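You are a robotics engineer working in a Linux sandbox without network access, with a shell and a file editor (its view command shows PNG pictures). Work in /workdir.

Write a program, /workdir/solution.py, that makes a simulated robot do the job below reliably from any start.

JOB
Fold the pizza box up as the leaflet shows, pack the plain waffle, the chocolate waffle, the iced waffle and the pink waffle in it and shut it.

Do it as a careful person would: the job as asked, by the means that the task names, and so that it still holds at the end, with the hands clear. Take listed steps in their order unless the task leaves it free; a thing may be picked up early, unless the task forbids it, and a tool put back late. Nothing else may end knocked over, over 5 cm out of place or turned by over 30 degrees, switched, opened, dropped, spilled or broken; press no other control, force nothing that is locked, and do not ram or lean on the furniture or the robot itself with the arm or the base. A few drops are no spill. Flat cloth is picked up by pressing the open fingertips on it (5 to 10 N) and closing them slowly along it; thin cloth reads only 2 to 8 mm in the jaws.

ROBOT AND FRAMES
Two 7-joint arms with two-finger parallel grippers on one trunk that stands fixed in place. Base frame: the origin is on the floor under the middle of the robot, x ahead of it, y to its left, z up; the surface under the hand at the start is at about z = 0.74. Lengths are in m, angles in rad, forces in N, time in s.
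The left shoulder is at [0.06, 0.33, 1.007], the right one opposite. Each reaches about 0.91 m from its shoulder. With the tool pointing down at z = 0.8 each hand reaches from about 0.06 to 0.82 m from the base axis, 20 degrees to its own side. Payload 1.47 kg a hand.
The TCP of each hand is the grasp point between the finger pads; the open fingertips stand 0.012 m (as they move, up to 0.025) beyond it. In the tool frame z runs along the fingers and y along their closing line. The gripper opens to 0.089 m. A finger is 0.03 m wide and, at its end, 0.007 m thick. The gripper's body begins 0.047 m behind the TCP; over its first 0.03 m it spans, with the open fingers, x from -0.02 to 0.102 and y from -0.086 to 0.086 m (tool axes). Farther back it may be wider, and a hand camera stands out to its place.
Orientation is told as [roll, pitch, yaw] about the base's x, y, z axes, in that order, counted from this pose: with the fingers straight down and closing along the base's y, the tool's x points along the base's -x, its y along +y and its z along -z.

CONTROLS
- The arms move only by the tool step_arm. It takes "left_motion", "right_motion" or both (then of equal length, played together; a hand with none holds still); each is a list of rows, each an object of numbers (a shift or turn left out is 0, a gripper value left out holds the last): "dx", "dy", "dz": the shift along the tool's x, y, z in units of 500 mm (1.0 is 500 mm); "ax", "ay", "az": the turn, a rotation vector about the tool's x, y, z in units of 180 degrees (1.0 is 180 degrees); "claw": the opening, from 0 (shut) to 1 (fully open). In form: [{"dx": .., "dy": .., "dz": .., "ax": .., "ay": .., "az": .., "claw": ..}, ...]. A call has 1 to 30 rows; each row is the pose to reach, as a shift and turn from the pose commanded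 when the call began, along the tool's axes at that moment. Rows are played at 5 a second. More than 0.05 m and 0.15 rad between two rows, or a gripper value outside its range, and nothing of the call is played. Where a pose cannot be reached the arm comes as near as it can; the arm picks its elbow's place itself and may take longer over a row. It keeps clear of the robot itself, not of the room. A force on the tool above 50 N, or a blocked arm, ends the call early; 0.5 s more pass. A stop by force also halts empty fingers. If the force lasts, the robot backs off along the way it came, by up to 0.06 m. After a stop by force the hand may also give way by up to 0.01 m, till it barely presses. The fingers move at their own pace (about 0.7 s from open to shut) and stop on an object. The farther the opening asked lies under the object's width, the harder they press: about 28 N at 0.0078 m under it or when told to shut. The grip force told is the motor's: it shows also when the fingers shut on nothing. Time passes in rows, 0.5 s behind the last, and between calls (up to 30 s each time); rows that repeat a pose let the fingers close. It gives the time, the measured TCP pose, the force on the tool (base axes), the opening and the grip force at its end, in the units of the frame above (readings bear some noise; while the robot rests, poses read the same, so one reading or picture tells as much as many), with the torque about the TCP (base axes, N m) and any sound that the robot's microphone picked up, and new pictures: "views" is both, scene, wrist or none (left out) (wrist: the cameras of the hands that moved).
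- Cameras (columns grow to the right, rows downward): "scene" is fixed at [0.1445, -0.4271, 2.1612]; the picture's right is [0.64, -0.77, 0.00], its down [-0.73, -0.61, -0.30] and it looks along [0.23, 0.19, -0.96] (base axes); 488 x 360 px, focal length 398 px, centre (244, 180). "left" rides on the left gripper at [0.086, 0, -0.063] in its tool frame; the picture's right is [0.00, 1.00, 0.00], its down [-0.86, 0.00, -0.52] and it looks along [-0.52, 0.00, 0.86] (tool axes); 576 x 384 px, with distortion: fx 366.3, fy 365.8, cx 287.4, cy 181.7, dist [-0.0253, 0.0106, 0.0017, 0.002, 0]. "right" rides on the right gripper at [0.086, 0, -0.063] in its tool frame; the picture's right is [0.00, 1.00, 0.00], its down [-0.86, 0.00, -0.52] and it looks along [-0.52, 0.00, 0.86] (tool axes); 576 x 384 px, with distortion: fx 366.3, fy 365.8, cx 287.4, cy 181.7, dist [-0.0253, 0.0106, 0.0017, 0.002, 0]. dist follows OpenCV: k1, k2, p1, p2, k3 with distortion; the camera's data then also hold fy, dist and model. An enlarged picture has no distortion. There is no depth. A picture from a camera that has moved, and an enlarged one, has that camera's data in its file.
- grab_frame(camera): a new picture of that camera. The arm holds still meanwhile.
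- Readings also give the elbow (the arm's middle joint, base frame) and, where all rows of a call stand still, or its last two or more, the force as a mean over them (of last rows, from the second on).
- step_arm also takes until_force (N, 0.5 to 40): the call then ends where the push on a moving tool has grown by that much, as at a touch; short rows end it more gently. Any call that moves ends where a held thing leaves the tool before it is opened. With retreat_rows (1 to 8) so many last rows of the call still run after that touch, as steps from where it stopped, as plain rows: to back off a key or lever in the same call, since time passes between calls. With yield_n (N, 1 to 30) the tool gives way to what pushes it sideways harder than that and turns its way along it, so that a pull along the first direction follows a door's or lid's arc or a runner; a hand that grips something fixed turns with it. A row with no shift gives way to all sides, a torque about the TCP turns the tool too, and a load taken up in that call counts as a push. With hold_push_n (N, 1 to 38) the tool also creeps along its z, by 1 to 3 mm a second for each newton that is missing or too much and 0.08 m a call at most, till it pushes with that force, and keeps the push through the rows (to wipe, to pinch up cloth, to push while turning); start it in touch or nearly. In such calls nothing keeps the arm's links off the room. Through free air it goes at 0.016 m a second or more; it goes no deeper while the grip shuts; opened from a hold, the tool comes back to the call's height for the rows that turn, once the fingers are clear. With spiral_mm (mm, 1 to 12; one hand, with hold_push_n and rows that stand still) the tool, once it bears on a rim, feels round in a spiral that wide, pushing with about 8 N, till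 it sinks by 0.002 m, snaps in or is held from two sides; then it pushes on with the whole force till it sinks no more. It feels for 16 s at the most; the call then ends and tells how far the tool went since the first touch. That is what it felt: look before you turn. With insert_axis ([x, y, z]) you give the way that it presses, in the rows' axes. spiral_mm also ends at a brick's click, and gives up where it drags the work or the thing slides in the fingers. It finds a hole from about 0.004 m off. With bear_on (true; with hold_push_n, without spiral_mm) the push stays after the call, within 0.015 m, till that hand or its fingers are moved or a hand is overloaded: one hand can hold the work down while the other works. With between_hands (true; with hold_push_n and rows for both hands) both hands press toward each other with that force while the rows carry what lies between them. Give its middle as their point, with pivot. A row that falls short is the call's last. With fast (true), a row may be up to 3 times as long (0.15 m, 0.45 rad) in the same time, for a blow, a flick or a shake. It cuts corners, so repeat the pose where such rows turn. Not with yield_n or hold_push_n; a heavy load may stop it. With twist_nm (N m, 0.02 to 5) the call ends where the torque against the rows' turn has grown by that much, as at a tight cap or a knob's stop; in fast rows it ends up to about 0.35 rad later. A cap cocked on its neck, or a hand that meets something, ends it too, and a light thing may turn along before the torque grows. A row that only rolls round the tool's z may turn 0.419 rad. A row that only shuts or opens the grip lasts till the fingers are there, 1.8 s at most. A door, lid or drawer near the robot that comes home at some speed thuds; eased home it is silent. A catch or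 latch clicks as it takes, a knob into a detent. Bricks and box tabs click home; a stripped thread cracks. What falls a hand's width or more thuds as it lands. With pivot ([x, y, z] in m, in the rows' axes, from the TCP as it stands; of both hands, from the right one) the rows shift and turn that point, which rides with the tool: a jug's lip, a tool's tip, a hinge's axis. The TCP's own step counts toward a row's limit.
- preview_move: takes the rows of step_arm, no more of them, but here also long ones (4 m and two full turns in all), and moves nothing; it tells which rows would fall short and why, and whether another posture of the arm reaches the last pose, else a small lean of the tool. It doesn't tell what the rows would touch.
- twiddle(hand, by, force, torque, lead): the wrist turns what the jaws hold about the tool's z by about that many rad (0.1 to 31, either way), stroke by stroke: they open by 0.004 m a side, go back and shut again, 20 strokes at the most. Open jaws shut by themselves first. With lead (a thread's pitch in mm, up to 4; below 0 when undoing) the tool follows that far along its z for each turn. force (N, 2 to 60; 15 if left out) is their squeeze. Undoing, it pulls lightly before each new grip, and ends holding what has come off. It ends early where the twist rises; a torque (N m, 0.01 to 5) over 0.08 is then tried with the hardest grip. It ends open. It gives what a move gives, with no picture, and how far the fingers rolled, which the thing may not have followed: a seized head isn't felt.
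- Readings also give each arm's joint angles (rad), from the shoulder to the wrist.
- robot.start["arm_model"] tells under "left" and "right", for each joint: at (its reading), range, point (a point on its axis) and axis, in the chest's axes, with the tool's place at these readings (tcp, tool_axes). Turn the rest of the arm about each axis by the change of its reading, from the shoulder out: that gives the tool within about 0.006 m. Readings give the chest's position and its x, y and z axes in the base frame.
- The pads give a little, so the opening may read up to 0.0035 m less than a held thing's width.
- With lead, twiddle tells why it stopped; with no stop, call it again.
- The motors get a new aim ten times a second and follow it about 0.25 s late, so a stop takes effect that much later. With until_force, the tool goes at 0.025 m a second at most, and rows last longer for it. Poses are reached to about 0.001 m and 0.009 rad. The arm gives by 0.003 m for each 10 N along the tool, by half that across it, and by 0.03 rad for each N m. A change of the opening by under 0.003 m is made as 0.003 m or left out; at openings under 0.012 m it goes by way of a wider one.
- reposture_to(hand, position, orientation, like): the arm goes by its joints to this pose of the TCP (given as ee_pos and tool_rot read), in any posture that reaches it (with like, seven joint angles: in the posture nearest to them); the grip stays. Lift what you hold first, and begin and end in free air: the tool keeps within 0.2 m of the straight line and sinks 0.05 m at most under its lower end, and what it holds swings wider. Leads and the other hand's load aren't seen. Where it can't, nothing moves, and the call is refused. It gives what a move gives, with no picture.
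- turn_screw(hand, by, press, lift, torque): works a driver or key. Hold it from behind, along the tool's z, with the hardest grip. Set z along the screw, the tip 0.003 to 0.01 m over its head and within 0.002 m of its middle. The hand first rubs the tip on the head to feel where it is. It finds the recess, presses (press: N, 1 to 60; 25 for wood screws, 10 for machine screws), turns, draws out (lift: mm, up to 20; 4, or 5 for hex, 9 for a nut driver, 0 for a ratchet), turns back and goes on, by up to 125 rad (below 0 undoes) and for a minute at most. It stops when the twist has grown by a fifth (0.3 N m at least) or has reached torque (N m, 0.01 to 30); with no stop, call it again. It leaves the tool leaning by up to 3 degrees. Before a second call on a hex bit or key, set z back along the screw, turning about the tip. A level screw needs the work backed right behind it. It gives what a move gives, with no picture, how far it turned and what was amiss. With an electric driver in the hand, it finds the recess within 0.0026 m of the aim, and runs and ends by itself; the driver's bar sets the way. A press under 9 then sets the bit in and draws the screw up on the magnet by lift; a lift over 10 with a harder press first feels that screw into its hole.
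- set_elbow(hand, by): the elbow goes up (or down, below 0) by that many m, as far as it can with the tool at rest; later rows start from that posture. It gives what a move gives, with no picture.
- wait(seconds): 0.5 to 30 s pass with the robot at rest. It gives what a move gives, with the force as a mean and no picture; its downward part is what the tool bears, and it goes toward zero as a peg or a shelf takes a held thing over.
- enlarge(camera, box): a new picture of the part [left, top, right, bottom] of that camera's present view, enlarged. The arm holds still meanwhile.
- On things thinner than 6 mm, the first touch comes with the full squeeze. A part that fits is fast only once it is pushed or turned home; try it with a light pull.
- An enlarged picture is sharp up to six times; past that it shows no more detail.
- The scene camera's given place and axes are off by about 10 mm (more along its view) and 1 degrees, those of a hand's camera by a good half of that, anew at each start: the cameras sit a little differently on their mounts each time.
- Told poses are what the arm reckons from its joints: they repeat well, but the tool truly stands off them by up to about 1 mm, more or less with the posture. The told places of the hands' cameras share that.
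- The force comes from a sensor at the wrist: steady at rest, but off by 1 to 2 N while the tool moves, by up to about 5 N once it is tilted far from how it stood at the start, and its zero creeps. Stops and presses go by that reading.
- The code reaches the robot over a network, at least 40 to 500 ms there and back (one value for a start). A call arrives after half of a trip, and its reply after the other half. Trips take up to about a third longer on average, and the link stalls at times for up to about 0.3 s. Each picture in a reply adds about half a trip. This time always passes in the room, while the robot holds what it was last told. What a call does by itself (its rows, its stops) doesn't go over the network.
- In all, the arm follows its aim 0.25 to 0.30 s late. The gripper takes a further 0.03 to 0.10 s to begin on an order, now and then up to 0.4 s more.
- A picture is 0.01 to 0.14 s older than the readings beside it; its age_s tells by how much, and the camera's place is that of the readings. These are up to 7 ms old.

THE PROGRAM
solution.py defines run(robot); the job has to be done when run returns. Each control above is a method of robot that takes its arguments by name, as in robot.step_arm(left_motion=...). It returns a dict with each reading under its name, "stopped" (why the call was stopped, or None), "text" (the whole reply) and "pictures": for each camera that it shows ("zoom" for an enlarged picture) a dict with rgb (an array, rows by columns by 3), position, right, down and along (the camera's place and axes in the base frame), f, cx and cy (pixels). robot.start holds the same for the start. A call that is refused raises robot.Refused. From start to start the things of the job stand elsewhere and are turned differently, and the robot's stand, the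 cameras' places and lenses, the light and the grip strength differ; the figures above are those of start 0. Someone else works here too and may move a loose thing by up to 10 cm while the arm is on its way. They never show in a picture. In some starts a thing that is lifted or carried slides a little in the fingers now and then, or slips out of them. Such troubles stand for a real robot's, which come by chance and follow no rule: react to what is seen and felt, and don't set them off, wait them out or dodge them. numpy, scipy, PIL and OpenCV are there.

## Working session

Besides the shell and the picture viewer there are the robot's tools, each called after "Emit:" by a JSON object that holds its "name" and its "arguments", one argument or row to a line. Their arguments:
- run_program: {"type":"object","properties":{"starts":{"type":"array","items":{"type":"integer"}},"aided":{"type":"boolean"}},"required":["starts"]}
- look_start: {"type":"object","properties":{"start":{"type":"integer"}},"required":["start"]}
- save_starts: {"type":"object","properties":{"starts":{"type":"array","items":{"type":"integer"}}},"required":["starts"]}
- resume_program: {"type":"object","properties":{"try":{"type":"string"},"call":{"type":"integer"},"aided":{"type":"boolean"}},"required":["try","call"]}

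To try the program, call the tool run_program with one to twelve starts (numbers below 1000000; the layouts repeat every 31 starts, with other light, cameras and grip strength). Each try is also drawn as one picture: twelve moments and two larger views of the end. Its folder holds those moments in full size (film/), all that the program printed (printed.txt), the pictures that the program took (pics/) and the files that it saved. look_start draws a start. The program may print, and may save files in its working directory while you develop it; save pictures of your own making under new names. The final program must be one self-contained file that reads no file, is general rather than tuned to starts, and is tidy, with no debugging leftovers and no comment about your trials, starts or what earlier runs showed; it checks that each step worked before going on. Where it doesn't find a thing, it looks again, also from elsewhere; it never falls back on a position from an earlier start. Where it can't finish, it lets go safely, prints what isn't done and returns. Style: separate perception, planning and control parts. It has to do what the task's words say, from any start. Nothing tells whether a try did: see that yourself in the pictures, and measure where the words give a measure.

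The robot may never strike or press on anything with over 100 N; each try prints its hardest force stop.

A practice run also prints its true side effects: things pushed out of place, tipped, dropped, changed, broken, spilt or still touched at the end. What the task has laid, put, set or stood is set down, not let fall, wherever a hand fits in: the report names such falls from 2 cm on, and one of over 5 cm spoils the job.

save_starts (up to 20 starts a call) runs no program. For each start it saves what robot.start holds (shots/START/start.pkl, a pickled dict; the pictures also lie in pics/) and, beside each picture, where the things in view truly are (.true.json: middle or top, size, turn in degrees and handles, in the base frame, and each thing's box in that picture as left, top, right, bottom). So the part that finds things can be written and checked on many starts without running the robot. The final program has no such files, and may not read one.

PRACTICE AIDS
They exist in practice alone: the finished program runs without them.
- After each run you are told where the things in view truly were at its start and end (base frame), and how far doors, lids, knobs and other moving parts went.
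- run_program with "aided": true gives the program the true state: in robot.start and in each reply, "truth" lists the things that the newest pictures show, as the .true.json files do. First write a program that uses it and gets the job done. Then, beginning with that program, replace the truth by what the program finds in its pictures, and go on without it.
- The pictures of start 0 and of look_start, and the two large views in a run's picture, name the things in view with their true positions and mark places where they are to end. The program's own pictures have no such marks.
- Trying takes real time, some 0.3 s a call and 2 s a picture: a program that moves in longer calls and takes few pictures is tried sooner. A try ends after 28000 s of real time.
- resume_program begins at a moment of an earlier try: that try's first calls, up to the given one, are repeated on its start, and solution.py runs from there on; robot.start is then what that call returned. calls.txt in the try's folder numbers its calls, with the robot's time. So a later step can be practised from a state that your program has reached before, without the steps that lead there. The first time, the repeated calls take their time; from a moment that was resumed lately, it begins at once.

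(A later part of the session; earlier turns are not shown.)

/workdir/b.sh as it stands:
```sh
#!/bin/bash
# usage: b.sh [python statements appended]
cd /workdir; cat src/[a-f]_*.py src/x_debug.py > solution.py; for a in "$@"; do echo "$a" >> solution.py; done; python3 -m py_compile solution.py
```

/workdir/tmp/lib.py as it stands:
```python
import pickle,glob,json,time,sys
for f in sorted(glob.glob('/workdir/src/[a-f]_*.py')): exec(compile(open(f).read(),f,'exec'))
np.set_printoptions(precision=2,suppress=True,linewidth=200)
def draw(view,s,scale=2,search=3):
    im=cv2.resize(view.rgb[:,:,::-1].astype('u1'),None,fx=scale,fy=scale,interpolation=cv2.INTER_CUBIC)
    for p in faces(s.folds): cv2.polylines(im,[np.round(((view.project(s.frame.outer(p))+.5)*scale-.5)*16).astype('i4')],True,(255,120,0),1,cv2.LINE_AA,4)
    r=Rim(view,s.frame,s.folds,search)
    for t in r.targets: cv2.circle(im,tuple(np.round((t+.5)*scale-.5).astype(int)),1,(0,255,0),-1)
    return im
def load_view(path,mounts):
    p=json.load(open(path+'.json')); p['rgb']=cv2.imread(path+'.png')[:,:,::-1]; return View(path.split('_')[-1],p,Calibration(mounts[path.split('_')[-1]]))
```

```bash
cd /workdir; cat src/e_control.py; cat src/x_debug.py
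```

```text
# ========================================================================= control

class Chain:
    """One arm's kinematics (m, rad), for working out how far it gives under a load."""
    JOINT_GIVE = vec(1.0, 0.86, 1.09, 1.29, 1.7, 1.2, 1.2) * 1e-3
    GREATEST_GIVE = 32.5

    def __init__(self, start, hand):
        model = start["arm_model"][hand]
        chest, origin = np.array(start["chest axes"]).T, np.array(start["chest position"])
        self.zero = np.array(model["at"])
        self.lowest, self.highest = np.array(model["range"]).T
        self.points = np.array(model["point"]) @ chest.T + origin
        self.joint_axes = np.array([unit(axis) for axis in model["axis"]]) @ chest.T
        self.tcp = chest @ model["tcp"] + origin
        self.axes = Rotation.from_matrix(chest @ np.array(model["tool_axes"]).T).as_matrix()

    def forward(self, joints):
        """The tool's place and axes, and the Jacobian."""
        turns = Rotation.from_rotvec(self.joint_axes * (joints - self.zero)[:, None]).as_matrix()
        turn, shift = np.eye(3), ZERO
        points, axes = np.empty((7, 3)), np.empty((7, 3))
        for i in range(7):
            points[i], axes[i] = turn @ self.points[i] + shift, turn @ self.joint_axes[i]
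            turn = turn @ turns[i]
            shift = points[i] - turn @ self.points[i]
        tcp = turn @ self.tcp + shift
        return tcp, turn @ self.axes, np.vstack([np.cross(axes, tcp - points).T, axes.T])

    def inverse(self, way, joints, rounds):
        """Joint angles near `joints` that reach the way, and the error that is left."""
        weights = vec(1, 1, 1, 0.3, 0.3, 0.3)
        for _ in range(rounds):
            tcp, axes, jacobian = self.forward(joints)
            error = weights * np.r_[way.tcp / 1000 - tcp, np.radians(turn_of(way.axes @ axes.T))]
            jacobian = jacobian * weights[:, None]
            change = jacobian.T @ np.linalg.solve(jacobian @ jacobian.T + 1e-4 * np.eye(6), error)
            size = np.abs(change).max()
            joints = np.clip(joints + change * min(1, 0.3 / (size + 1e-9)), self.lowest + 0.02, self.highest - 0.02)
            if size < 1e-4:
                break
        return joints, np.linalg.norm(error)

    def easy_posture(self, way):
        """A posture for the way with the elbow up and the wrist far from its stops."""
        seeds = [vec(first, 0.2, third, 1.4, 0, 1.2, last) for last in (-2, 0, 2) for first, third in ((0.5, 0), (0, 0.6))]
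        found = [self.inverse(way, seed, 60) for seed in seeds]
        return min(found, key=lambda f: 1000 * f[1] + 0.3 * (abs(f[0][2]) + abs(f[0][4])) + 3 * max(0, abs(f[0][6]) - 2.5))[0]

    def aim(self, way, joints):
        """What to command so that the tool, bearing the way's force, ends up on the way.

        An aim that lies too far off would count as a blocked arm, so a stretched arm presses a little less.
        """
        if not way.force.any():
            return way.tcp, way.axes
        jacobian = self.forward(self.inverse(way, joints, 6)[0])[2]
        torque = np.cross(way.axes @ way.tip / 1000, way.force)
        give = jacobian @ (self.JOINT_GIVE * (jacobian.T @ np.r_[way.force, torque]))
        along = way.axes[:, 2]
        shift = 1000 * give[:3] + 0.2 * way.force + 0.1 * along * (along @ way.force)
        share = min(1.0, self.GREATEST_GIVE / np.linalg.norm(shift))
        return way.tcp - share * shift, turn_by(-share * np.degrees(give[3:] + 0.029 * torque)) @ way.axes


class Arms:
    """Drives both hands along ways given in the robot's frame."""
    ROWS_A_CALL = 30
    TURN_A_ROW = 7.8
    TOOL_GIVE, PAD_GIVE = 0.2, 3.2
    HIGH = 270.0
    WINDING_JOINTS, WOUND_UP, NEAR_STOPS = [0, 2, 4], (1.7, 1.1, 1.7), (1.9, 2.6, 2.2)

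    def __init__(self, robot):
        self.robot = robot
        self.reading = robot.start
        self.clicks = 0
        self.chain = {hand: Chain(robot.start, hand) for hand in HANDS}
        self.way = {hand: self.measured(hand) for hand in HANDS}
        self.sent = {hand: (way.tcp, way.axes) for hand, way in self.way.items()}

    def measured(self, hand):
        axes = Rotation.from_euler("xyz", self.reading[hand + "_tool_rot"]).as_matrix() @ FINGERS_DOWN
        gap = float(np.clip(self.reading[hand + "_opening"] * 1000, 0, FULL_GAP))
        return Way(np.array(self.reading[hand + "_ee_pos"]) * 1000, axes, gap=gap)

    def force(self, hand):
        return np.array(self.reading.get(hand + "_mean force", self.reading[hand + "_ft_force"]))

    def overshoot(self, hand, way):
        """How far the edge that the finger bears on lies beyond where the way has it; nothing if it isn't felt."""
        direction = unit(way.force * (1, 1, 0))
        felt = self.force(hand) @ direction
        if felt < 0.4 * way.force @ direction:
            return ZERO
        beyond = (self.measured(hand).about(way.tip).point - way.point) @ direction + self.TOOL_GIVE * felt - self.PAD_GIVE
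        return direction * np.clip(beyond, -5, 5)

    def squeeze(self, hand):
        return self.reading[hand + "_grasp_force"]

    def joints(self, hand):
        return np.array(self.reading[hand + "_joint angles"])

    def picture(self, camera):
        return self._listen(self.robot.grab_frame(camera=camera))["pictures"][camera]

    def jump(self, hand, way):
        """Goes by the joints, through free air, into an easy posture."""
        orientation = Rotation.from_matrix(way.axes @ FINGERS_DOWN).as_euler("xyz")
        self.reading = self._listen(self.robot.reposture_to(hand=hand, position=(way.tcp / 1000).tolist(), orientation=orientation.tolist(),
                                                            like=self.chain[hand].easy_posture(way).tolist()))
        if self.reading["stopped"]:
            self._resume_from_here(hand)
            raise Trouble(f"the {hand} arm was stopped on its way")
        self.way[hand] = way.but(gap=self.way[hand].gap)
        self.sent[hand] = way.tcp, way.axes

    def move(self, ways, step=45.0, push=6.0, rest=0, until_force=None):
        """Leads each hand through its list of ways, in rows of at most `step` mm and `push` N.

        With `until_force` it ends at a touch, and tells whether there was one.
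        """
        rows = {hand: [] for hand in ways}
        for i in range(max(map(len, ways.values()))):
            legs = {hand: (self.way[hand], route[min(i, len(route) - 1)]) for hand, route in ways.items()}
            count = max(self._row_count(here, goal, step, push) for here, goal in legs.values())
            for hand, (here, goal) in legs.items():
                for k in range(count):
                    way = here.toward(goal, (k + 1) / count)
                    rows[hand].append((*self.chain[hand].aim(way, self.joints(hand)), way.gap))
                self.way[hand] = goal
        rows = {hand: poses + poses[-1:] * rest for hand, poses in rows.items()}
        while any(rows.values()):
            rows = self._play(rows, until_force)
            if rows is None:
                return True
        return False

    def travel(self, goals, height):
        """Takes hands through free air, at least `height` over the table."""
        try:
            self.move({hand: route(hand, self.way[hand], goal, height) for hand, goal in goals.items()})
        except Shortfall:
            self.move({hand: route(hand, self.way[hand], goal, 0) for hand, goal in goals.items()})
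        for hand in goals:
            here, (tcp, axes) = self.measured(hand), self.sent[hand]
            if np.linalg.norm(here.tcp - tcp) > 2 or np.linalg.norm(turn_of(here.axes.T @ axes)) > 1:
                self._resume_from_here(hand)

    def unwind(self, hand):
        """Brings an arm with wound-up joints into an easy posture, high over the table; a low hand goes there only if it must."""
        way = self.way[hand]
        if np.any(np.abs(self.joints(hand)[self.WINDING_JOINTS]) > (self.WOUND_UP if way.tcp[2] > TABLE_Z + self.HIGH else self.NEAR_STOPS)):
            high = within_reach(hand, raised(way, self.HIGH))
            with suppress(Shortfall, self.robot.Refused):
                self.move({hand: [high]})
                self.jump(hand, high)
            self.move({hand: [way]})

    def press(self, hand, grip):
        """Comes down from hovering, feeling for anything in the way, and presses.

        The result is the grip, corrected for where the card was met and for how far the arm really gives.
        """
        if self.move({hand: [grip.lifted(7)]}, 10, until_force=4):
            raise Trouble("something is in the way of the hand")
        idle, wanted = self.force(hand), grip.force[2]
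        self.move({hand: [grip.lifted(2), grip.but(force=0.55 * grip.force)]}, 4, rest=2)
        if not wanted:
            return grip
        grip = grip.shifted(UP * np.clip(self.measured(hand).tcp[2] - grip.tcp[2], -3, 3))
        for share in (0.55, 1.0):
            felt = (self.force(hand) - idle)[2]
            if felt < 0.2 * wanted:
                raise Trouble("there is nothing under the hand")
            grip = grip.but(force=UP * np.clip(grip.force[2] * share * wanted / felt, 0.45 * wanted, 1.15 * wanted))
            self.move({hand: [grip]}, 4, rest=2)
        return grip

    def _listen(self, reply):
        self.clicks += sum(line.count("click") for line in reply["text"].splitlines() if line.startswith("heard"))
        return reply

    def _row_count(self, here, goal, step, push):
        return int(np.ceil(max(np.linalg.norm(goal.tcp - here.tcp) / step, np.linalg.norm(goal.point - here.about(goal.tip).point) / step,
                               np.linalg.norm(turn_of(here.axes.T @ goal.axes)) / self.TURN_A_ROW,
                               np.linalg.norm(goal.force - here.force) / push, 0.5) - 1e-6))

    def _play(self, rows, until_force):
        """Plays one call's worth of rows; gives those that are left, or None after a wanted touch."""
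        now = {hand: poses[:self.ROWS_A_CALL] for hand, poses in rows.items()}
        arguments = {hand + "_motion": [self._row(hand, *pose) for pose in poses] for hand, poses in now.items()}
        if until_force:
            arguments["until_force"] = until_force
        try:
            self.reading = self._listen(self.robot.step_arm(**arguments))
        except self.robot.Refused as refusal:
            for hand in rows:
                self.way[hand] = Way(*self.sent[hand], gap=self.way[hand].gap)
            raise Shortfall(f"a move was refused: {refusal}") from refusal
        text, stopped = self.reading["text"], self.reading["stopped"]
        shortfalls = np.array(re.findall(r"short by ([\d.]+) m and ([\d.]+) rad", text), float).reshape(-1, 2)
        if not stopped and np.all(shortfalls < (0.004, 0.03)):
            self.sent.update({hand: poses[-1][:2] for hand, poses in now.items()})
            return {hand: poses[self.ROWS_A_CALL:] for hand, poses in rows.items()}
        if stopped and "left the tool" in text:
            return self._rest_of(rows)
        for hand in rows:
            self._resume_from_here(hand)
        if not stopped:
            raise Shortfall("a pose is out of reach")
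        if not until_force:
            raise Trouble(f"a move was {stopped}")
        return None

    def _row(self, hand, tcp, axes, gap):
        start, start_axes = self.sent[hand]
        values = np.r_[start_axes.T @ (tcp - start) / 500, turn_of(start_axes.T @ axes) / 180, np.clip(gap / FULL_GAP, 0, 1)]
        return dict(zip(("dx", "dy", "dz", "ax", "ay", "az", "claw"), values.tolist()))

    def _rest_of(self, rows):
        """The rows that a call had not yet played when something slid off a finger."""
        reached = 1
        for hand, poses in rows.items():
            here = self.measured(hand)
            self.sent[hand] = here.tcp, here.axes
            misses = [np.linalg.norm(tcp - here.tcp) + 3 * np.linalg.norm(turn_of(axes.T @ here.axes))
                      for tcp, axes, _ in poses[:self.ROWS_A_CALL]]
            reached = max(reached, int(np.argmin(misses)))
        return {hand: poses[reached:] for hand, poses in rows.items()}

    def _resume_from_here(self, hand):
        here = self.measured(hand)
        self.way[hand] = here.but(gap=self.way[hand].gap)
        self.sent[hand] = here.tcp, here.axes




import pickle as _pickle, traceback as _tb, glob as _glob, os as _os, time as _time
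_log = open('log.txt', 'w'); _print = print
def log(*a):
    _print(*a, file=_log); _log.flush()
def print(*a):
    _print(*a); log('!!', *a)
np.set_printoptions(precision=1, suppress=True, linewidth=200)
SHORT = {'left side': 'fS', 'right side': 'nS', 'left front ear': 'fF', 'right front ear': 'nF', 'left back ear': 'fB', 'right back ear': 'nB', 'front wall': 'FW', 'wall top': 'WT', 'inner wall': 'IW', 'back wall': 'BW', 'lid': 'LID', 'left lid wing': 'fW', 'right lid wing': 'nW', 'lid flap': 'FL'}
_jl = open('joints.txt', 'w')
def print_joints(n, name, r):
    if 'left_joint angles' in r and name != 'grab_frame':
        _print(n, name, round(r['time_s']), *[f"| {np.round(np.array(r[h + '_ee_pos']) * 1000).astype(int).tolist()} {np.round(r[h + '_joint angles'], 1).tolist()} gap {r[h + '_opening'] * 1000:.1f} sq {r[h + '_grasp_force']} F {np.round(r[h + '_ft_force']).astype(int).tolist()}" for h in HANDS], file=_jl); _jl.flush()
    if name == 'reposture_to' and n > 2: log(f'   #{n} jump')
class Spy:
    def __init__(s, robot, n=0): s.robot, s.start, s.Refused, s.n, s.t, s.truth, s.last = robot, robot.start, robot.Refused, n, 0, {}, {}; s.fresh = set()
    def __getattr__(s, name):
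        def call(**kw):
            s.n += 1
            r = getattr(s.robot, name)(**kw); s.t = r.get('time_s', s.t); s.last = r
            s.truth.update({t['name']: t for t in r.get('truth') or []}); s.fresh = {t['name'] for t in r.get('truth') or []}
            print_joints(s.n, name, r)
            for line in r['text'].splitlines():
                if re.search('reach|leant|heard|left the tool|stopp|blocked|slid|slip', line) and not ('until_force' in kw and 'reach' not in line and 'leant' not in line): log(f'   #{s.n} note:', line[:200])
            return r
        return call
    def angles(s):
        return ' '.join(f'{v}={s.truth["pizza box " + k]["now"]:.0f}' for k, v in SHORT.items() if 'pizza box ' + k in s.fresh and abs(s.truth['pizza box ' + k]['now']) > 1.5
                        and not (v in ('fS', 'nS', 'fF', 'nF', 'fB', 'nB', 'FW', 'WT', 'IW') and abs(s.truth['pizza box ' + k]['now'] - 89.5) < 4.6))
    def frame(s, name='pizza box'):
        if name not in s.truth: return None
        b = s.truth[name]; return Frame(b['centre'][0] * 1000, b['centre'][1] * 1000, wrap(b['yaw'] - 180 * (name == 'pizza box')))
def _v(f): return vec(f.x, f.y, f.turn)
def _err(f, t, period=360): return '' if t is None else np.r_[t.inner(f.origin)[:2], wrap(f.turn - t.turn, period)]
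_fit = fit_box
def fit_box(views, *a, **k):
    s = _fit(views, *a, **k)
    log(f'  #{SPY.n} fit', '+'.join(v.camera for v in views[:2]), _v(s.frame), f'agr {s.agreement:.2f} err', _err(s.frame, SPY.frame()), *([np.array([s.folds[k] for k in ('back wall', 'lid', 'flap')])] if 'lid' in s.folds else [])); return s
_fw = find_waffle
def find_waffle(view, name, near, reach, box, floor=None):
    w = _fw(view, name, near, reach, box, floor); t = SPY.truth.get(name + ' waffle', {})
    log(f'  #{SPY.n} spot', name, *([_v(w.frame), w.floor, 'in box', box.inner(w.frame.origin)[:2], 'err', _err(w.frame, SPY.frame(name + ' waffle'), 180)] if w else []), t.get('centre'), t.get('tilt')); return w
_dr = drift
def drift(w, v):
    d = _dr(w, v); log('   drift', d); return d
_press = Arms.press
def _p(s, hand, grip):
    g = _press(s, hand, grip)
    if grip.force.any(): log(f'  #{SPY.n} press', hand, round(grip.force[2]), '->', round(g.force[2], 1), 'dz', round(g.point[2] - grip.point[2], 1), s.force(hand))
    return g
Arms.press = _p
_ov = Arms.overshoot
def _o(s, hand, way):
    c = _ov(s, hand, way); log('    edge', round(c @ unit(way.force * (1, 1, 0)), 1)); return c
Arms.overshoot = _o
_Job = Job
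class Job(_Job):
    def save(s, tag):
        log(f'== {tag} call {SPY.n} t={SPY.t:.0f}', SPY.angles())
        if s.room: _pickle.dump(dict(tag=tag, n=SPY.n, mounts={k: c.mount for k, c in s.cameras.items()}, woods={k: c.wood_colour for k, c in s.cameras.items()}, order=int(s.arranger.stages[0] is not FOLDING[0]), folds=s.folds, box=_v(s.box), room={k: v for k, v in s.room.__dict__.items() if k != 'board'}, board=_v(s.room.board),
                          waffles={n: (_v(w.frame), w.floor) for n, w in s.waffles.items()}, way={h: w.__dict__ for h, w in s.arms.way.items()}, sent=s.arms.sent, pos=s.arms.reading['left_ee_pos'] + s.arms.reading['right_ee_pos']), open(f'state_{tag}.pkl', 'wb'))
    def fold(s, stage): s.save(stage); _Job.fold(s, stage)
    def pack(s): s.save(12); _Job.pack(s)
    def shut(s): s.save(13); _Job.shut(s); s.save(14)
    def took(s, step):
        ok = _Job.took(s, step); log('  took', step.name, ok, '|', SPY.angles()); return ok
    def lid_opening(s):
        o = _Job.lid_opening(s); log('  opening', round(o, 1), round(s.folds['flap']), SPY.angles()); return o
    def slide(s, hold, frames):
        log('  slide', _v(frames[0]), _v(frames[-1]), 'two' if 'left' in hold else 'press' if hold['right'].force.any() else 'pinch ' + ('far' if hold['right'].point[0] > 0 else 'near')); _Job.slide(s, hold, frames)
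    def play(s, step, grip=None):
        move = s.arms.move; stage = [f for f in s.arranger.stages if f[0].name == step.name][0]
        log('  play', step.name, 'form', [x.strokes[-2] is step.strokes[-2] for x in stage].index(True), 'margin', s.arranger.margins(step, s.folds, Stands([s.box])))
        def spy(ways, *a, **k):
            r = move(ways, *a, **k)
            if k.get('push'):
                if VERBOSE: SPY.grab_frame(camera='scene')
                h = step.worker if step.worker in ways else OTHER[step.worker]; B = s.box.axes.T
                if VERBOSE or step.name == 'shut' or ways[h][-1].force.any(): log(f'    #{SPY.n}', np.round(B @ ways[h][-1].force), np.round(B @ s.arms.force(h)), np.round(B @ s.arms.force(OTHER[h])), _err(SPY.frame(), s.box) if SPY.frame() else '', SPY.angles())
            return r
        s.arms.move = spy
        try: _Job.play(s, step, grip)
        finally: s.arms.move = move
    def take(s, name, carry):
        log('  take', name, carry.lean, carry.flip, carry.endwise, s.box.inner(carry.goal.frame.origin))
        g = _Job.take(s, name, carry); log('   gap', g.gap, s.arms.reading['left_opening'], s.arms.squeeze('left')); return g
VERBOSE = False; RESUME = TEST = None; UNTIL = 99
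_run = run
def run(robot):
    global SPY
    SPY = Spy(robot)
    try:
        if not RESUME: return _run(SPY)
        st = _pickle.load(open(RESUME, 'rb')); SPY.n = st['n']
        SPY.start = {**_pickle.load(open('/workdir/shots/0/start.pkl', 'rb')), 'pictures': {}}
        job = Job(SPY); job.arms.reading = robot.start
        job.cameras = {k: Calibration(m, *([st['woods'][k]] if 'woods' in st else [])) for k, m in st['mounts'].items()}; job.folds = st['folds']; job.box = Frame(*st['box'])
        job.room = Room.__new__(Room); job.room.__dict__.update(st['room']); job.room.board = Frame(*st['board'])
        job.arms.way = {h: Way(**w) for h, w in st['way'].items()}; job.arms.sent = st['sent']
        job.waffles = {n: Waffle(Frame(*f), z) for n, (f, z) in st.get('waffles', {}).items()}
        job.arranger = Arranger(job.room, [*ORDERS[st.get('order', 0)], PACKING, SHUTTING])
        if TEST: return TEST(job)
        for stage in range(st['tag'], min(UNTIL + 1, 12)): job.fold(stage)
        if st['tag'] <= 12 <= UNTIL: job.pack()
        if UNTIL >= 13: job.shut()
    except Exception:
        log(_tb.format_exc()[-900:])
    finally:
        log('end', SPY.t, SPY.angles())
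```

Emit:
{"name": "resume_program", "arguments": {
  "try": "086_start1130",
  "call": 182,
  "aided": true
}}

```text
start 1130: the program ran to its end; ended at 500 s after 55 calls; force stops 0; side effects: none; picture: runs/093_start1130/film.png
truly, at the start (base frame, m): pizza box middle [0.574, -0.201, 0.741], turned -173.0 degrees; plain waffle middle [0.57, 0.104, 0.757], turned -62.0 degrees; pizza box inside top [0.574, -0.203, 0.743], turned -173.0 degrees; chocolate waffle middle [0.533, 0.183, 0.757], turned -67.0 degrees; iced waffle middle [0.684, 0.156, 0.757], turned -69.0 degrees; pink waffle middle [0.647, 0.236, 0.757], turned -63.0 degrees; pizza box right front ear middle [0.434, -0.085, 0.741], turned to -0.0 degrees (shut 90.0, open 0.0); pizza box right side middle [0.449, -0.216, 0.741], turned to 0.0 degrees (shut 90.0, open 0.0); pizza box front wall middle [0.558, -0.071, 0.741], turned to -0.0 degrees (shut 90.0, open 0.0); pizza box wall top middle [0.555, -0.044, 0.741], turned to 0.0 degrees (shut 90.0, open 0.0); pizza box inner wall middle [0.552, -0.017, 0.741], turned to 0.0 degrees (shut 90.0, open 0.0); waffle board middle [0.608, 0.17, 0.744], turned -65.0 degrees; pizza box right back ear middle [0.465, -0.345, 0.741], turned to 0.0 degrees (shut 90.0, open 0.0); pizza box back wall middle [0.59, -0.331, 0.741], turned to -0.0 degrees (shut 90.0, open 0.0); pizza box left front ear middle [0.683, -0.054, 0.741], turned to -0.0 degrees (shut 90.0, open 0.0); pizza box left side middle [0.699, -0.186, 0.741], turned to 0.0 degrees (shut 90.0, open 0.0)
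truly, at the end (base frame, m): pizza box middle [0.468, -0.121, 0.741], turned -166.0 degrees; plain waffle middle [0.57, 0.104, 0.757], turned -62.0 degrees; pizza box inside top [0.469, -0.123, 0.743], turned -166.0 degrees; chocolate waffle middle [0.533, 0.183, 0.757], turned -67.0 degrees; iced waffle middle [0.684, 0.156, 0.757], turned -69.0 degrees; pink waffle middle [0.647, 0.236, 0.757], turned -63.0 degrees; pizza box wall top middle [0.443, -0.021, 0.79], turned to 85.9 degrees (shut 90.0, open 0.0); pizza box inner wall middle [0.444, -0.024, 0.766], turned to 93.2 degrees (shut 90.0, open 0.0); pizza box front wall middle [0.442, -0.018, 0.766], turned to 89.4 degrees (shut 90.0, open 0.0); pizza box right side middle [0.37, -0.146, 0.766], turned to 90.1 degrees (shut 90.0, open 0.0); pizza box left side middle [0.567, -0.097, 0.766], turned to 89.8 degrees (shut 90.0, open 0.0); pizza box right front ear middle [0.373, -0.038, 0.765], turned to 89.6 degrees (shut 90.0, open 0.0); pizza box left front ear middle [0.514, -0.003, 0.766], turned to 89.6 degrees (shut 90.0, open 0.0); pizza box right back ear middle [0.421, -0.239, 0.765], turned to 90.9 degrees (shut 90.0, open 0.0); pizza box left back ear middle [0.566, -0.204, 0.766], turned to 88.2 degrees (shut 90.0, open 0.0); pizza box back wall middle [0.5, -0.248, 0.745], turned to 7.3 degrees (shut 90.0, open 0.0)
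truly, parts that move: pizza box right front ear turns from 90 (shut) to 0 (open) degrees: -0 at the start, -78.9 to 165.6 on the way, 89.6 at the end; pizza box right side turns from 90 (shut) to 0 (open) degrees: 0 at the start, 0 to 161.6 on the way, 90.1 at the end; pizza box front wall turns from 90 (shut) to 0 (open) degrees: -0 at the start, -0 to 90.9 on the way, 89.4 at the end; pizza box wall top turns from 90 (shut) to 0 (open) degrees: 0 at the start, 0 to 96.6 on the way, 85.9 at the end; pizza box inner wall turns from 90 (shut) to 0 (open) degrees: 0 at the start, 0 to 108.5 on the way, 93.2 at the end; pizza box right back ear turns from 90 (shut) to 0 (open) degrees: 0 at the start, -78.9 to 169.5 on the way, 90.9 at the end; pizza box back wall turns from 90 (shut) to 0 (open) degrees: -0 at the start, -0 to 89.3 on the way, 7.3 at the end; pizza box left front ear turns from 90 (shut) to 0 (open) degrees: -0 at the start, -78.9 to 165 on the way, 89.6 at the end
```

```bash
cd /workdir; head -90 runs/093_start1130/log.txt | cut -c1-200
```

```text
== 7 call 182 t=0 
  slide [ 515.6 -219.1   14.1] [ 469. -120.   14.] pinch near
  #192 fit right [ 467.9 -119.9   14. ] agr 0.82 err [ 0.2  1.1 -0. ]
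  #194 fit right [ 468.4 -122.    14.1] agr 0.62 err [ 0.1 -1.   0.1]
  #198 press left 25 -> 26.1 dz -1.7 [ 0.5  1.  25.1]
  #199 fit right [ 468.3 -122.    14.1] agr 0.59 err [ 0.1 -1.   0.1]
  play lid's edge form 1 margin [15.3]
    #202 [0. 0. 0.] [-1.  0.  0.] [ 1.  1. 25.] [-0.1  1.  -0.1] 
    #204 [ -0. -20.   4.] [ -2. -17.   5.] [ 0. 15. 26.] [-0.1  1.  -0.1] 
    edge -1.0
    #206 [  0. -21.   7.] [ -3. -17.  10.] [-0. 15. 26.] [-0.1  1.  -0.1] FL=44
    #208 [0. 0. 0.] [-0.  0.  0.] [ 2. -3. 24.] [-0.1  1.  -0.1] FL=19
    #210 [0. 0. 0.] [-0.  0.  0.] [ 2. -3. 24.] [-0.1  1.  -0.1] FL=19
  #214 fit right [ 468.2 -121.3   14. ] agr 0.51 err [-0.1 -1.3  0. ]
  took lid's edge True | FL=19
== 8 call 214 t=460 FL=19
  #216 fit right [ 467.7 -119.9   14. ] agr 0.69 err [-0.3  0.2  0. ]
  #220 press left 18 -> 17.5 dz -0.8 [-0.8  0.6 17.3]
  #221 fit right [ 467.9 -120.    14. ] agr 0.56 err [-0.1  0.  -0. ]
  play back wall form 0 margin [15.3]
    #224 [0. 0. 0.] [-0.  0.  1.] [-1.  1. 18.] [ 0.1 -0.   0. ] FL=19
    #226 [0. 0. 0.] [-0.  0.  0.] [-0.  1. 17.] [ 0.1 -0.   0. ] LID=2 FL=22
    #229 [-0. -0. -1.] [ 0. -1. -8.] [ 0. -1. 18.] [ 0.6 -2.2  0. ] BW=89 LID=8 FL=37
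    #231 [0. 0. 0.] [ 1. -1.  1.] [ 1. -1. 16.] [-0.4 -2.   0. ] 
    #233 [0. 0. 0.] [-0.  1.  1.] [ 1. -1. 17.] [-0.4 -2.   0. ] BW=7 LID=-2
  #237 fit right [ 468.5 -121.7   14. ] agr 0.62 err [ 0.4 -0.8  0. ]
  took back wall True | BW=7
end 499.6 BW=7
```

```bash
cd /workdir; ls runs/093_start1130/pics | head -60 | tr '\n' ' '; cat tmp/p1.py; python3 tmp/p1.py 093_start1130 0 999 2>&1 | tail -3
```

```text
218_right.json 218_right.png 229_right.json 229_right.png 231_right.json 231_right.png 237_right.json 237_right.png 240_scene.json 240_scene.png 242_scene.json 242_scene.png 244_scene.json 244_scene.png 246_scene.json 246_scene.png 248_scene.json 248_scene.png 252_right.json 252_right.png 254_right.json 254_right.png 259_right.json 259_right.png 262_scene.json 262_scene.png 264_scene.json 264_scene.png 267_scene.json 267_scene.png 269_scene.json 269_scene.png 271_scene.json 271_scene.png 275_right.json 275_right.png exec(open('tmp/lib.py').read())
import os,re
def pics_of(run):
    P=sorted(glob.glob(f'{run}/pics/*.png'),key=lambda p:int(os.path.basename(p).split('_')[0])); P=[p[:-4] for p in P if not os.path.basename(p).startswith('000')]
    N=[int(l.split()[0]) for l in open(run+'/calls.txt') if 'grab_frame' in l]
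    return dict(zip(N[::-1],P[::-1]))
if __name__=='__main__':
    P=pics_of('runs/'+sys.argv[1]); ims=[]
    for n in sys.argv[2:]:
        im=cv2.resize(cv2.imread(P[int(n)]+'.png'),(720,480)); cv2.putText(im,n,(5,25),0,0.8,(0,255,255),2); ims.append(im)
    if len(ims)%2: ims.append(ims[0]*0)
    cv2.imwrite('tmp/a.png',np.vstack([np.hstack(ims[i:i+2]) for i in range(0,len(ims),2)]))
    im=cv2.resize(cv2.imread(P[int(n)]+'.png'),(720,480)); cv2.putText(im,n,(5,25),0,0.8,(0,255,255),2); ims.append(im)
                             ~^^^^^^^^
KeyError: 0
```

View /workdir/tmp/a.png

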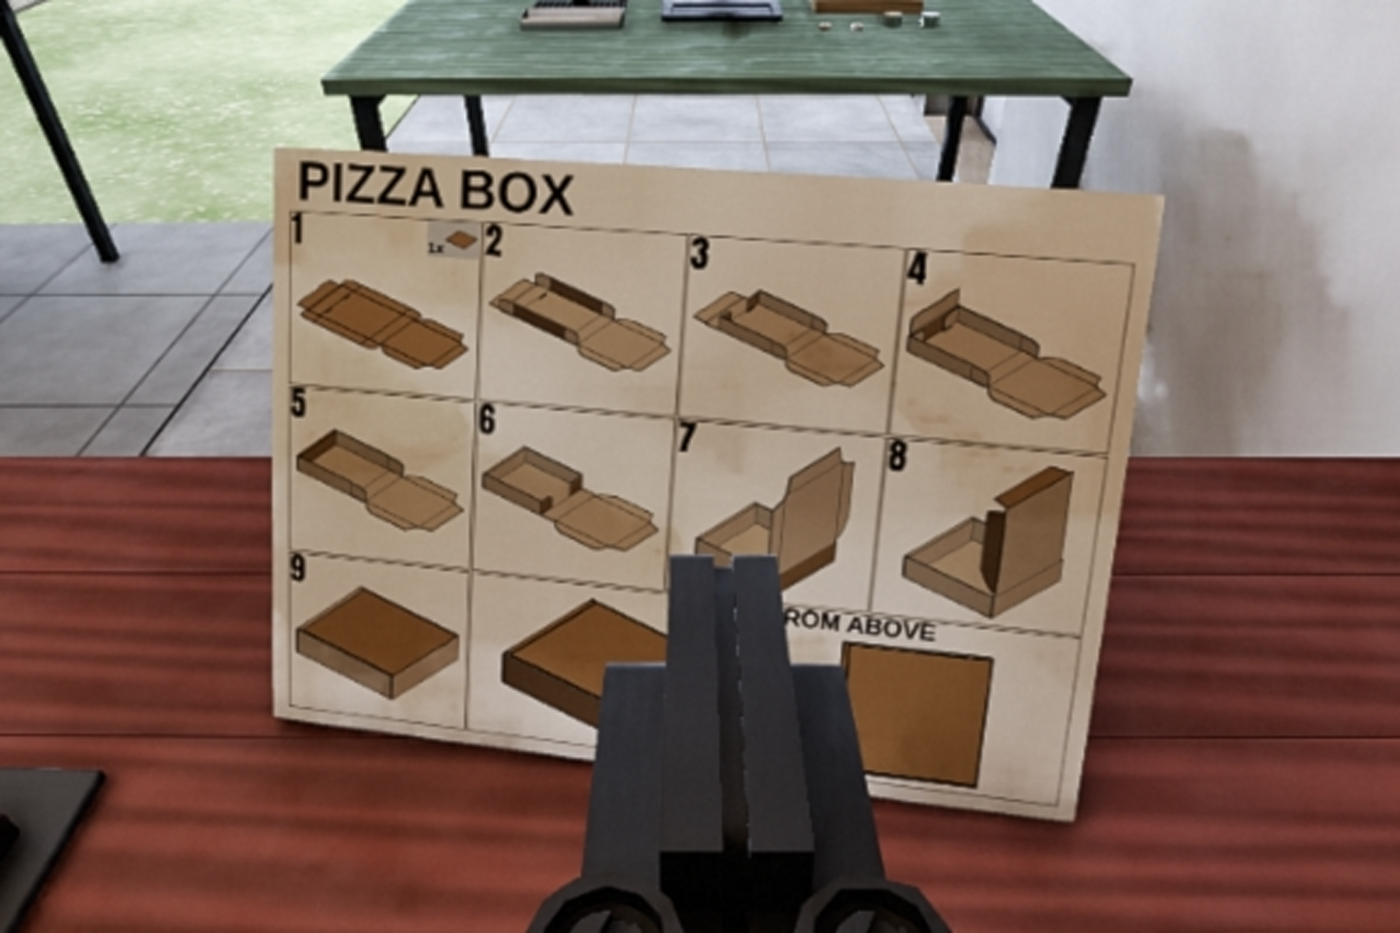

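```bash
cd /workdir; python3 tmp/p1.py 093_start1130 214 229 233 237 2>&1 | tail -3; tail -c 1500 runs/093_start1130/printed.txt
```

```text
(no output)
```

View /workdir/tmp/a.png

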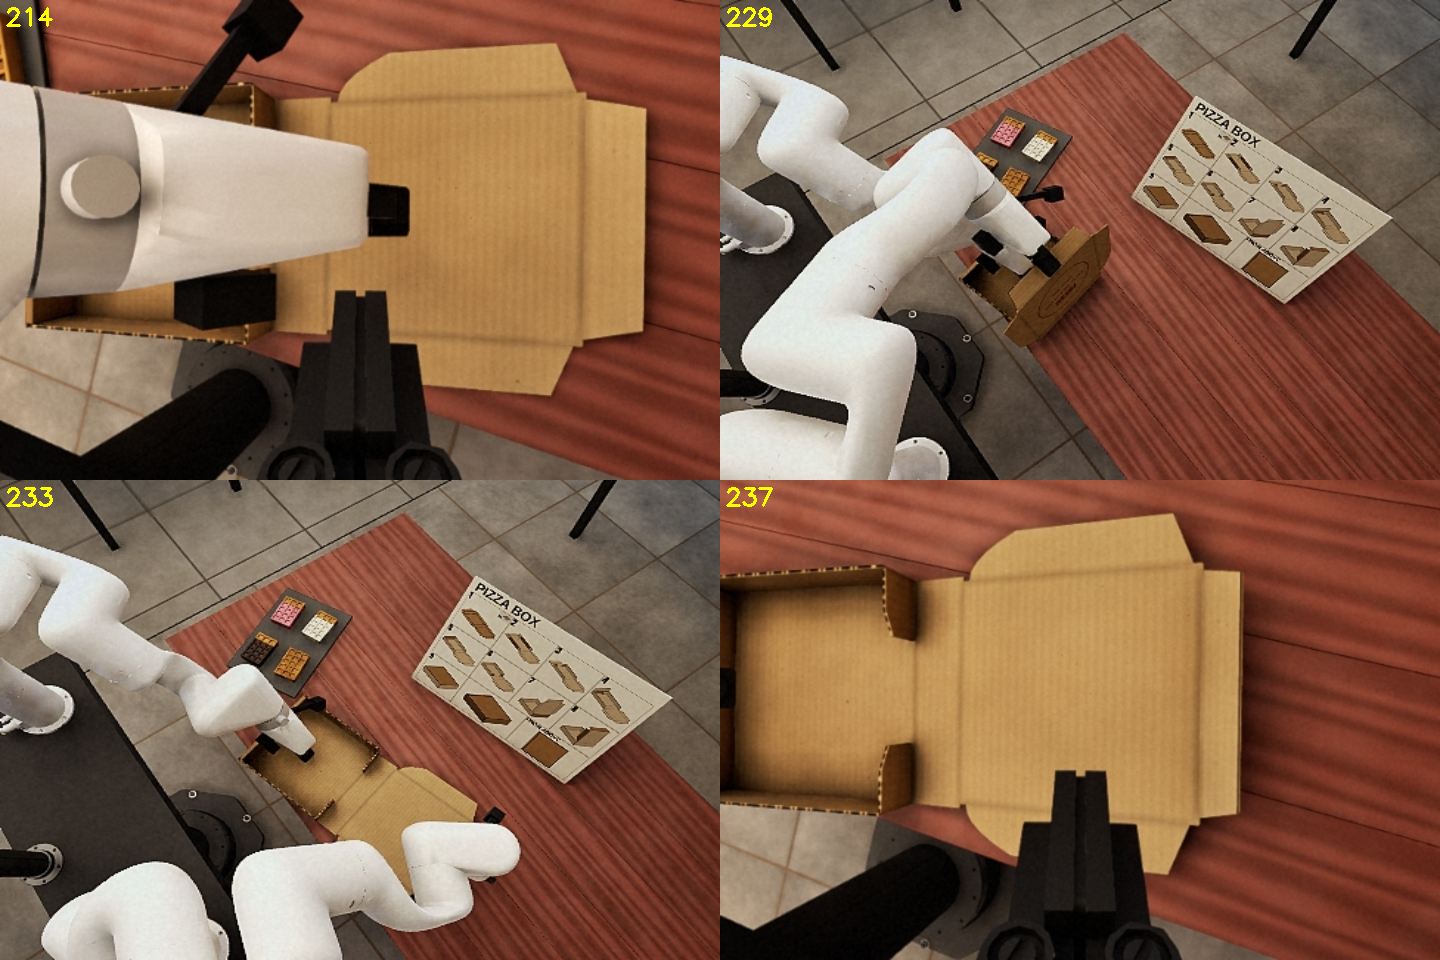

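```bash
cd /workdir; cat tmp/plan2.py; ./b.sh "RESUME='/workdir/runs/086_start1119/state_7.pkl'; UNTIL=13"; grep '== 7' runs/086_start1119/log.txt
```

```text
exec(open('tmp/lib.py').read())
L=pickle.load(open('tmp/layouts.pkl','rb')); g=TABLE_GRID
def board_of(T):
    if 'waffle board' in T: b=T['waffle board']; return Frame(b['centre'][0]*1000,b['centre'][1]*1000,b['yaw'])
    c=np.mean([T[n+' waffle']['centre'] for n in WAFFLES],0); return Frame(c[0]*1000,c[1]*1000,T['plain waffle']['yaw']-3)
def room(i):
    l=L[i]; r=Room.__new__(Room); r.place_board(board_of(l['T']))
    lab,n=ndimage.label(l['things']&(r.from_board>24)); X=g.points()[...,0]
    k=max(range(1,n+1),key=lambda k:(lab==k).sum()*(X[lab==k].mean()>l['edge'][0]+350))
    r.from_stand=Room._distance(np.maximum.accumulate(lab==k,axis=0)); r.right_end=l['end'] if i not in (2,8,12,10,7,6,9) else min(l['end'],-700)
    P=g.points(); r.within_table=-Room._distance((P[...,0]>np.mean(l['edge'])-2)&(P[...,0]<np.mean(l['edge'])+700)&(P[...,1]>r.right_end)&(P[...,1]<300)); return r
for i in map(int,sys.argv[1:]):
    t0=time.time(); r=room(i); f=Frame(*L[i]['box']); As=[Arranger(r,[*o,PACKING,SHUTTING]) for o in ORDERS]; A=min(As,key=lambda a:a.outlook(f)); t=f'{time.time()-t0:.0f}s {[round(float(a.outlook(f)),1) for a in As]}'
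    for s in range(14):
        for _ in range(3):
          w=A.drag(s,f,A.folds[s],False)
          if not w: break
          if w:
            f=w[1][-1]; t+=f' ->{"2" if "left" in w[0] else "F" if w[0]["right"].point[0]>0 else ""}({f.x:.0f},{f.y:.0f},{f.turn:.0f})'
        st=A.form(s,f); k=[x is st for x in A.stages[s]].index(True); m=A.margins(st,A.folds[s],Stands([f]))[0]; t+=f' {min(m,99):.0f}'+"'"*k
        if s==12: fp=f
    W={n:Waffle(Frame(w['centre'][0]*1000,w['centre'][1]*1000,w['yaw']),8) for n in WAFFLES for w in [L[i]['T'][n+' waffle']]}
    t0=time.time(); P=Packer(r,fp,W); pl=[P.plan(WAFFLES,k) for k in (0,90)]; t+=f' | {[round(float(p[0]),1) for p in pl]} {time.time()-t0:.0f}s'
    if min(p[0] for p in pl)>=20:
        for n in WAFFLES:
            try: c=P.relay(n); t+=f' {c.lean}{"L" if c.endwise else "W"}'
            except Trouble as e: t+=f' {e}'
    print(i,t,flush=True)
== 7 call 209 t=484 
```

```bash
cd /workdir; cat src/a_geometry.py src/b_model.py
```

```text
"""Folds the pizza box as its leaflet shows, packs the four waffles in it and shuts it.

Lengths are in mm and angles in degrees, except where the robot itself is addressed.
The box's frame lies on the table under the middle of its base: v points to the front wall,
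u across it (away from the robot). The parts: geometry, perception, planning, control, job.
"""
import itertools
import re
from collections import Counter
from contextlib import suppress
from dataclasses import dataclass, field, replace

import cv2
import numpy as np
from scipy import ndimage
from scipy.spatial.transform import Rotation

# ======================================================================== geometry

U, V, UP = np.eye(3)
ZERO = np.zeros(3)
TABLE_Z = 740.0
HANDS = ("left", "right")
OTHER = {"left": "right", "right": "left"}
SIDE = {"left": 1, "right": -1}
FULL_GAP = 88.8
FINGERS_DOWN = np.diag([-1.0, 1.0, -1.0])


class Trouble(Exception):
    """A step did not go as it should."""


class Shortfall(Trouble):
    """An arm could not reach its aim, though nothing stopped it."""


def vec(*values):
    return np.array(values, float)


def unit(vector):
    return np.asarray(vector, float) / np.linalg.norm(vector)


def heading(angle):
    """The plane unit vector at that angle."""
    return vec(np.cos(np.radians(angle)), np.sin(np.radians(angle)))


def angle_of(vector):
    return np.degrees(np.arctan2(vector[1], vector[0]))


def wrap(angle, period=360.0):
    return (angle + period / 2) % period - period / 2


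def turn_by(rotation_vector):
    return Rotation.from_rotvec(rotation_vector, degrees=True).as_matrix()


def turn_of(matrix):
    return Rotation.from_matrix(matrix).as_rotvec(degrees=True)


def tool_axes(along, camera_side):
    """Axes of a tool whose fingers point `along` and whose camera stands out to `camera_side`."""
    z = unit(along)
    x = unit(camera_side - z * (camera_side @ z))
    return np.column_stack([x, np.cross(z, x), z])


def leaning(lean, toward, camera_side):
    """Axes of a downward tool whose body leans by `lean` to the level direction `toward`."""
    return tool_axes(-UP - np.tan(np.radians(lean)) * toward, camera_side)


def fingertip(gap):
    """How far the fingertips stand beyond the tool's centre point at that opening."""
    return np.sqrt(55.0 ** 2 - (gap / 2 - 9.0) ** 2) - 29.3


@dataclass(frozen=True)
class Way:
    """A hand's aim: the tool's point `tip` (tool axes) is at `point` and bears `force` (N) there."""
    point: np.ndarray
    axes: np.ndarray
    tip: np.ndarray = field(default_factory=ZERO.copy)
    gap: float = 0.0
    force: np.ndarray = field(default_factory=ZERO.copy)

    @property
    def tcp(self):
        return self.point - self.axes @ self.tip

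    def but(self, **changes):
        return replace(self, **changes)

    def shifted(self, shift):
        return self.but(point=self.point + shift)

    def lifted(self, height):
        return self.but(point=self.point + UP * height, force=ZERO)

    def about(self, tip):
        return self.but(point=self.point + self.axes @ (tip - self.tip), tip=tip)

    def toward(self, goal, share):
        here = self.about(goal.tip)
        return Way(here.point + (goal.point - here.point) * share,
                   here.axes @ turn_by(turn_of(here.axes.T @ goal.axes) * share), goal.tip,
                   here.gap + (goal.gap - here.gap) * share, here.force + (goal.force - here.force) * share)


@dataclass(frozen=True)
class Frame:
    """A place and a turn on the table."""
    x: float
    y: float
    turn: float

    @property
    def origin(self):
        return vec(self.x, self.y, TABLE_Z)

    @property
    def axes(self):
        cos, sin = heading(self.turn)
        return np.array([[cos, -sin, 0], [sin, cos, 0], [0, 0, 1]])

    def outer(self, points):
        return points @ self.axes.T + self.origin

    def inner(self, points):
        return (points - self.origin) @ self.axes

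    def carry(self, way):
        """The same way, told in the robot's frame."""
        return way.but(point=self.outer(way.point), axes=self.axes @ way.axes, force=self.axes @ way.force)

    def place(self, inner):
        """A frame that is given within this one, told in the robot's frame."""
        return Frame(*self.outer(vec(inner.x, inner.y, 0))[:2], self.turn + inner.turn)

    def within(self, outer):
        """This frame, told within another."""
        return Frame(*outer.inner(self.origin)[:2], self.turn - outer.turn)

    def toward(self, goal, share):
        return Frame(self.x + (goal.x - self.x) * share, self.y + (goal.y - self.y) * share,
                     self.turn + wrap(goal.turn - self.turn) * share)

    def apart(self, other):
        """The distance and the angle between two frames."""
        return np.hypot(self.x - other.x, self.y - other.y), abs(wrap(self.turn - other.turn))


# The blank, as it lies flat: creases and cut edges.
CARD = 3.0
HALF_WIDTH, HALF_LENGTH, WALL = 101.5, 106.6, 48.2
EAR_CREASE = 103.0
WALL_TOP, INNER_WALL = 6.7, 46.3
LID_HALF_WIDTH, LID_LENGTH, WING, FLAP = 97.2, 202.8, 39.7, 39.0
INNER_CREASE = HALF_LENGTH + WALL + WALL_TOP
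LID_CREASE = -HALF_LENGTH - WALL
FLAP_CREASE = LID_CREASE - LID_LENGTH

# A waffle has three by five pockets; a topping leaves one end row bare. Its frame has u across it and v along it.
WAFFLES = ("plain", "chocolate", "iced", "pink")
WAFFLE_WIDTH, WAFFLE_LENGTH, WAFFLE_HEIGHT = 52.0, 78.0, 19.0
POCKET_PITCH = vec(16.0, 14.8)
BOARD_WIDTH, BOARD_LENGTH, BOARD_HEIGHT = 185.0, 270.0, 8.0


@dataclass(frozen=True)
class Panel:
    """A piece of the blank: what it hangs on, a point of that crease, the way out from it, its outline."""
    parent: str
    crease: tuple
    outward: np.ndarray
    outline: list


def _panels():
    def mirrored(half):
        return half + [(-u, v) for u, v in reversed(half)]

    def strip(half_width, start, end):
        return mirrored([(half_width, start), (half_width, end)])

    inner_end = INNER_CREASE + INNER_WALL
    panels = {
        "base": Panel("", (0, 0), V, strip(HALF_WIDTH, -HALF_LENGTH, HALF_LENGTH)),
        "front wall": Panel("base", (0, HALF_LENGTH), V, strip(HALF_WIDTH, HALF_LENGTH, HALF_LENGTH + WALL)),
        "wall top": Panel("front wall", (0, HALF_LENGTH + WALL), V, strip(99, HALF_LENGTH + WALL, INNER_CREASE)),
        "inner wall": Panel("wall top", (0, INNER_CREASE), V, mirrored(
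            [(99, INNER_CREASE), (96, inner_end), (73, inner_end), (70, inner_end + 3), (41, inner_end + 3), (38, inner_end)])),
        "back wall": Panel("base", (0, -HALF_LENGTH), -V, strip(HALF_WIDTH, LID_CREASE, -HALF_LENGTH)),
        "lid": Panel("back wall", (0, LID_CREASE), -V, strip(LID_HALF_WIDTH, FLAP_CREASE, LID_CREASE)),
        "flap": Panel("lid", (0, FLAP_CREASE), -V, mirrored([(92, FLAP_CREASE), (80, FLAP_CREASE - FLAP)])),
    }
    rim = HALF_WIDTH + WALL
    for name, s in (("far", 1), ("near", -1)):
        def sided(outline):
            return [(s * u, v) for u, v in outline]

        panels[name + " side"] = Panel("base", (s * HALF_WIDTH, 0), s * U, sided(
            [(HALF_WIDTH, -EAR_CREASE), (rim, -EAR_CREASE), (rim, EAR_CREASE), (HALF_WIDTH, EAR_CREASE)]))
        for end, t, tip in ((" front ear", 1, 163.6), (" back ear", -1, 159.0)):
            panels[name + end] = Panel(name + " side", (0, t * EAR_CREASE), t * V, sided(
                [(103, t * EAR_CREASE), (148, t * EAR_CREASE), (148, t * (tip - 20)), (138, t * tip), (103, t * tip)]))
        panels[name + " wing"] = Panel("lid", (s * LID_HALF_WIDTH, 0), s * U, sided(
            [(LID_HALF_WIDTH, -160), (109, -164.5), (119.5, -175.5), (LID_HALF_WIDTH + WING, -205.5),
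             (LID_HALF_WIDTH + WING, -335), (LID_HALF_WIDTH, -350.8)]))
    return panels


PANELS = _panels()


def placements(folds):
    """Each panel's turn and shift from its flat place, for the given crease angles."""
    placed = {"": (np.eye(3), ZERO)}
    for name, panel in PANELS.items():
        turn, shift = placed[panel.parent]
        if folds.get(name):
            pivot = vec(*panel.crease, CARD / 2)
            own = turn_by(np.cross(panel.outward, UP) * folds[name])
            turn, shift = turn @ own, turn @ (pivot - own @ pivot) + shift
        placed[name] = turn, shift
    return placed


def at_height(outline, height):
    return np.column_stack([np.asarray(outline, float), np.full(len(outline), float(height))])


def rectangle(width, length, middle=0.0):
    return at_height([(a * width / 2, middle + b * length / 2) for a, b in ((1, 1), (-1, 1), (-1, -1), (1, -1))], 0)


def faces(folds):
    """Both faces of every panel, as polygons in the box's frame."""
    placed = placements(folds)
    return [at_height(panel.outline, z) @ placed[name][0].T + placed[name][1] for name, panel in PANELS.items() for z in (0, CARD)]


def along_outline(outline, spacing):
    """Points along a polygon, clear of its corners, and the direction at each."""
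    points, directions = [], []
    for start, end in zip(np.array(outline, float), np.roll(outline, -1, axis=0)):
        count = int(np.linalg.norm(end - start) // spacing)
        points += [start + (end - start) * (k + 0.5) / count for k in range(count)]
        directions += [unit(end - start)] * count
    return np.array(points), np.array(directions)
```

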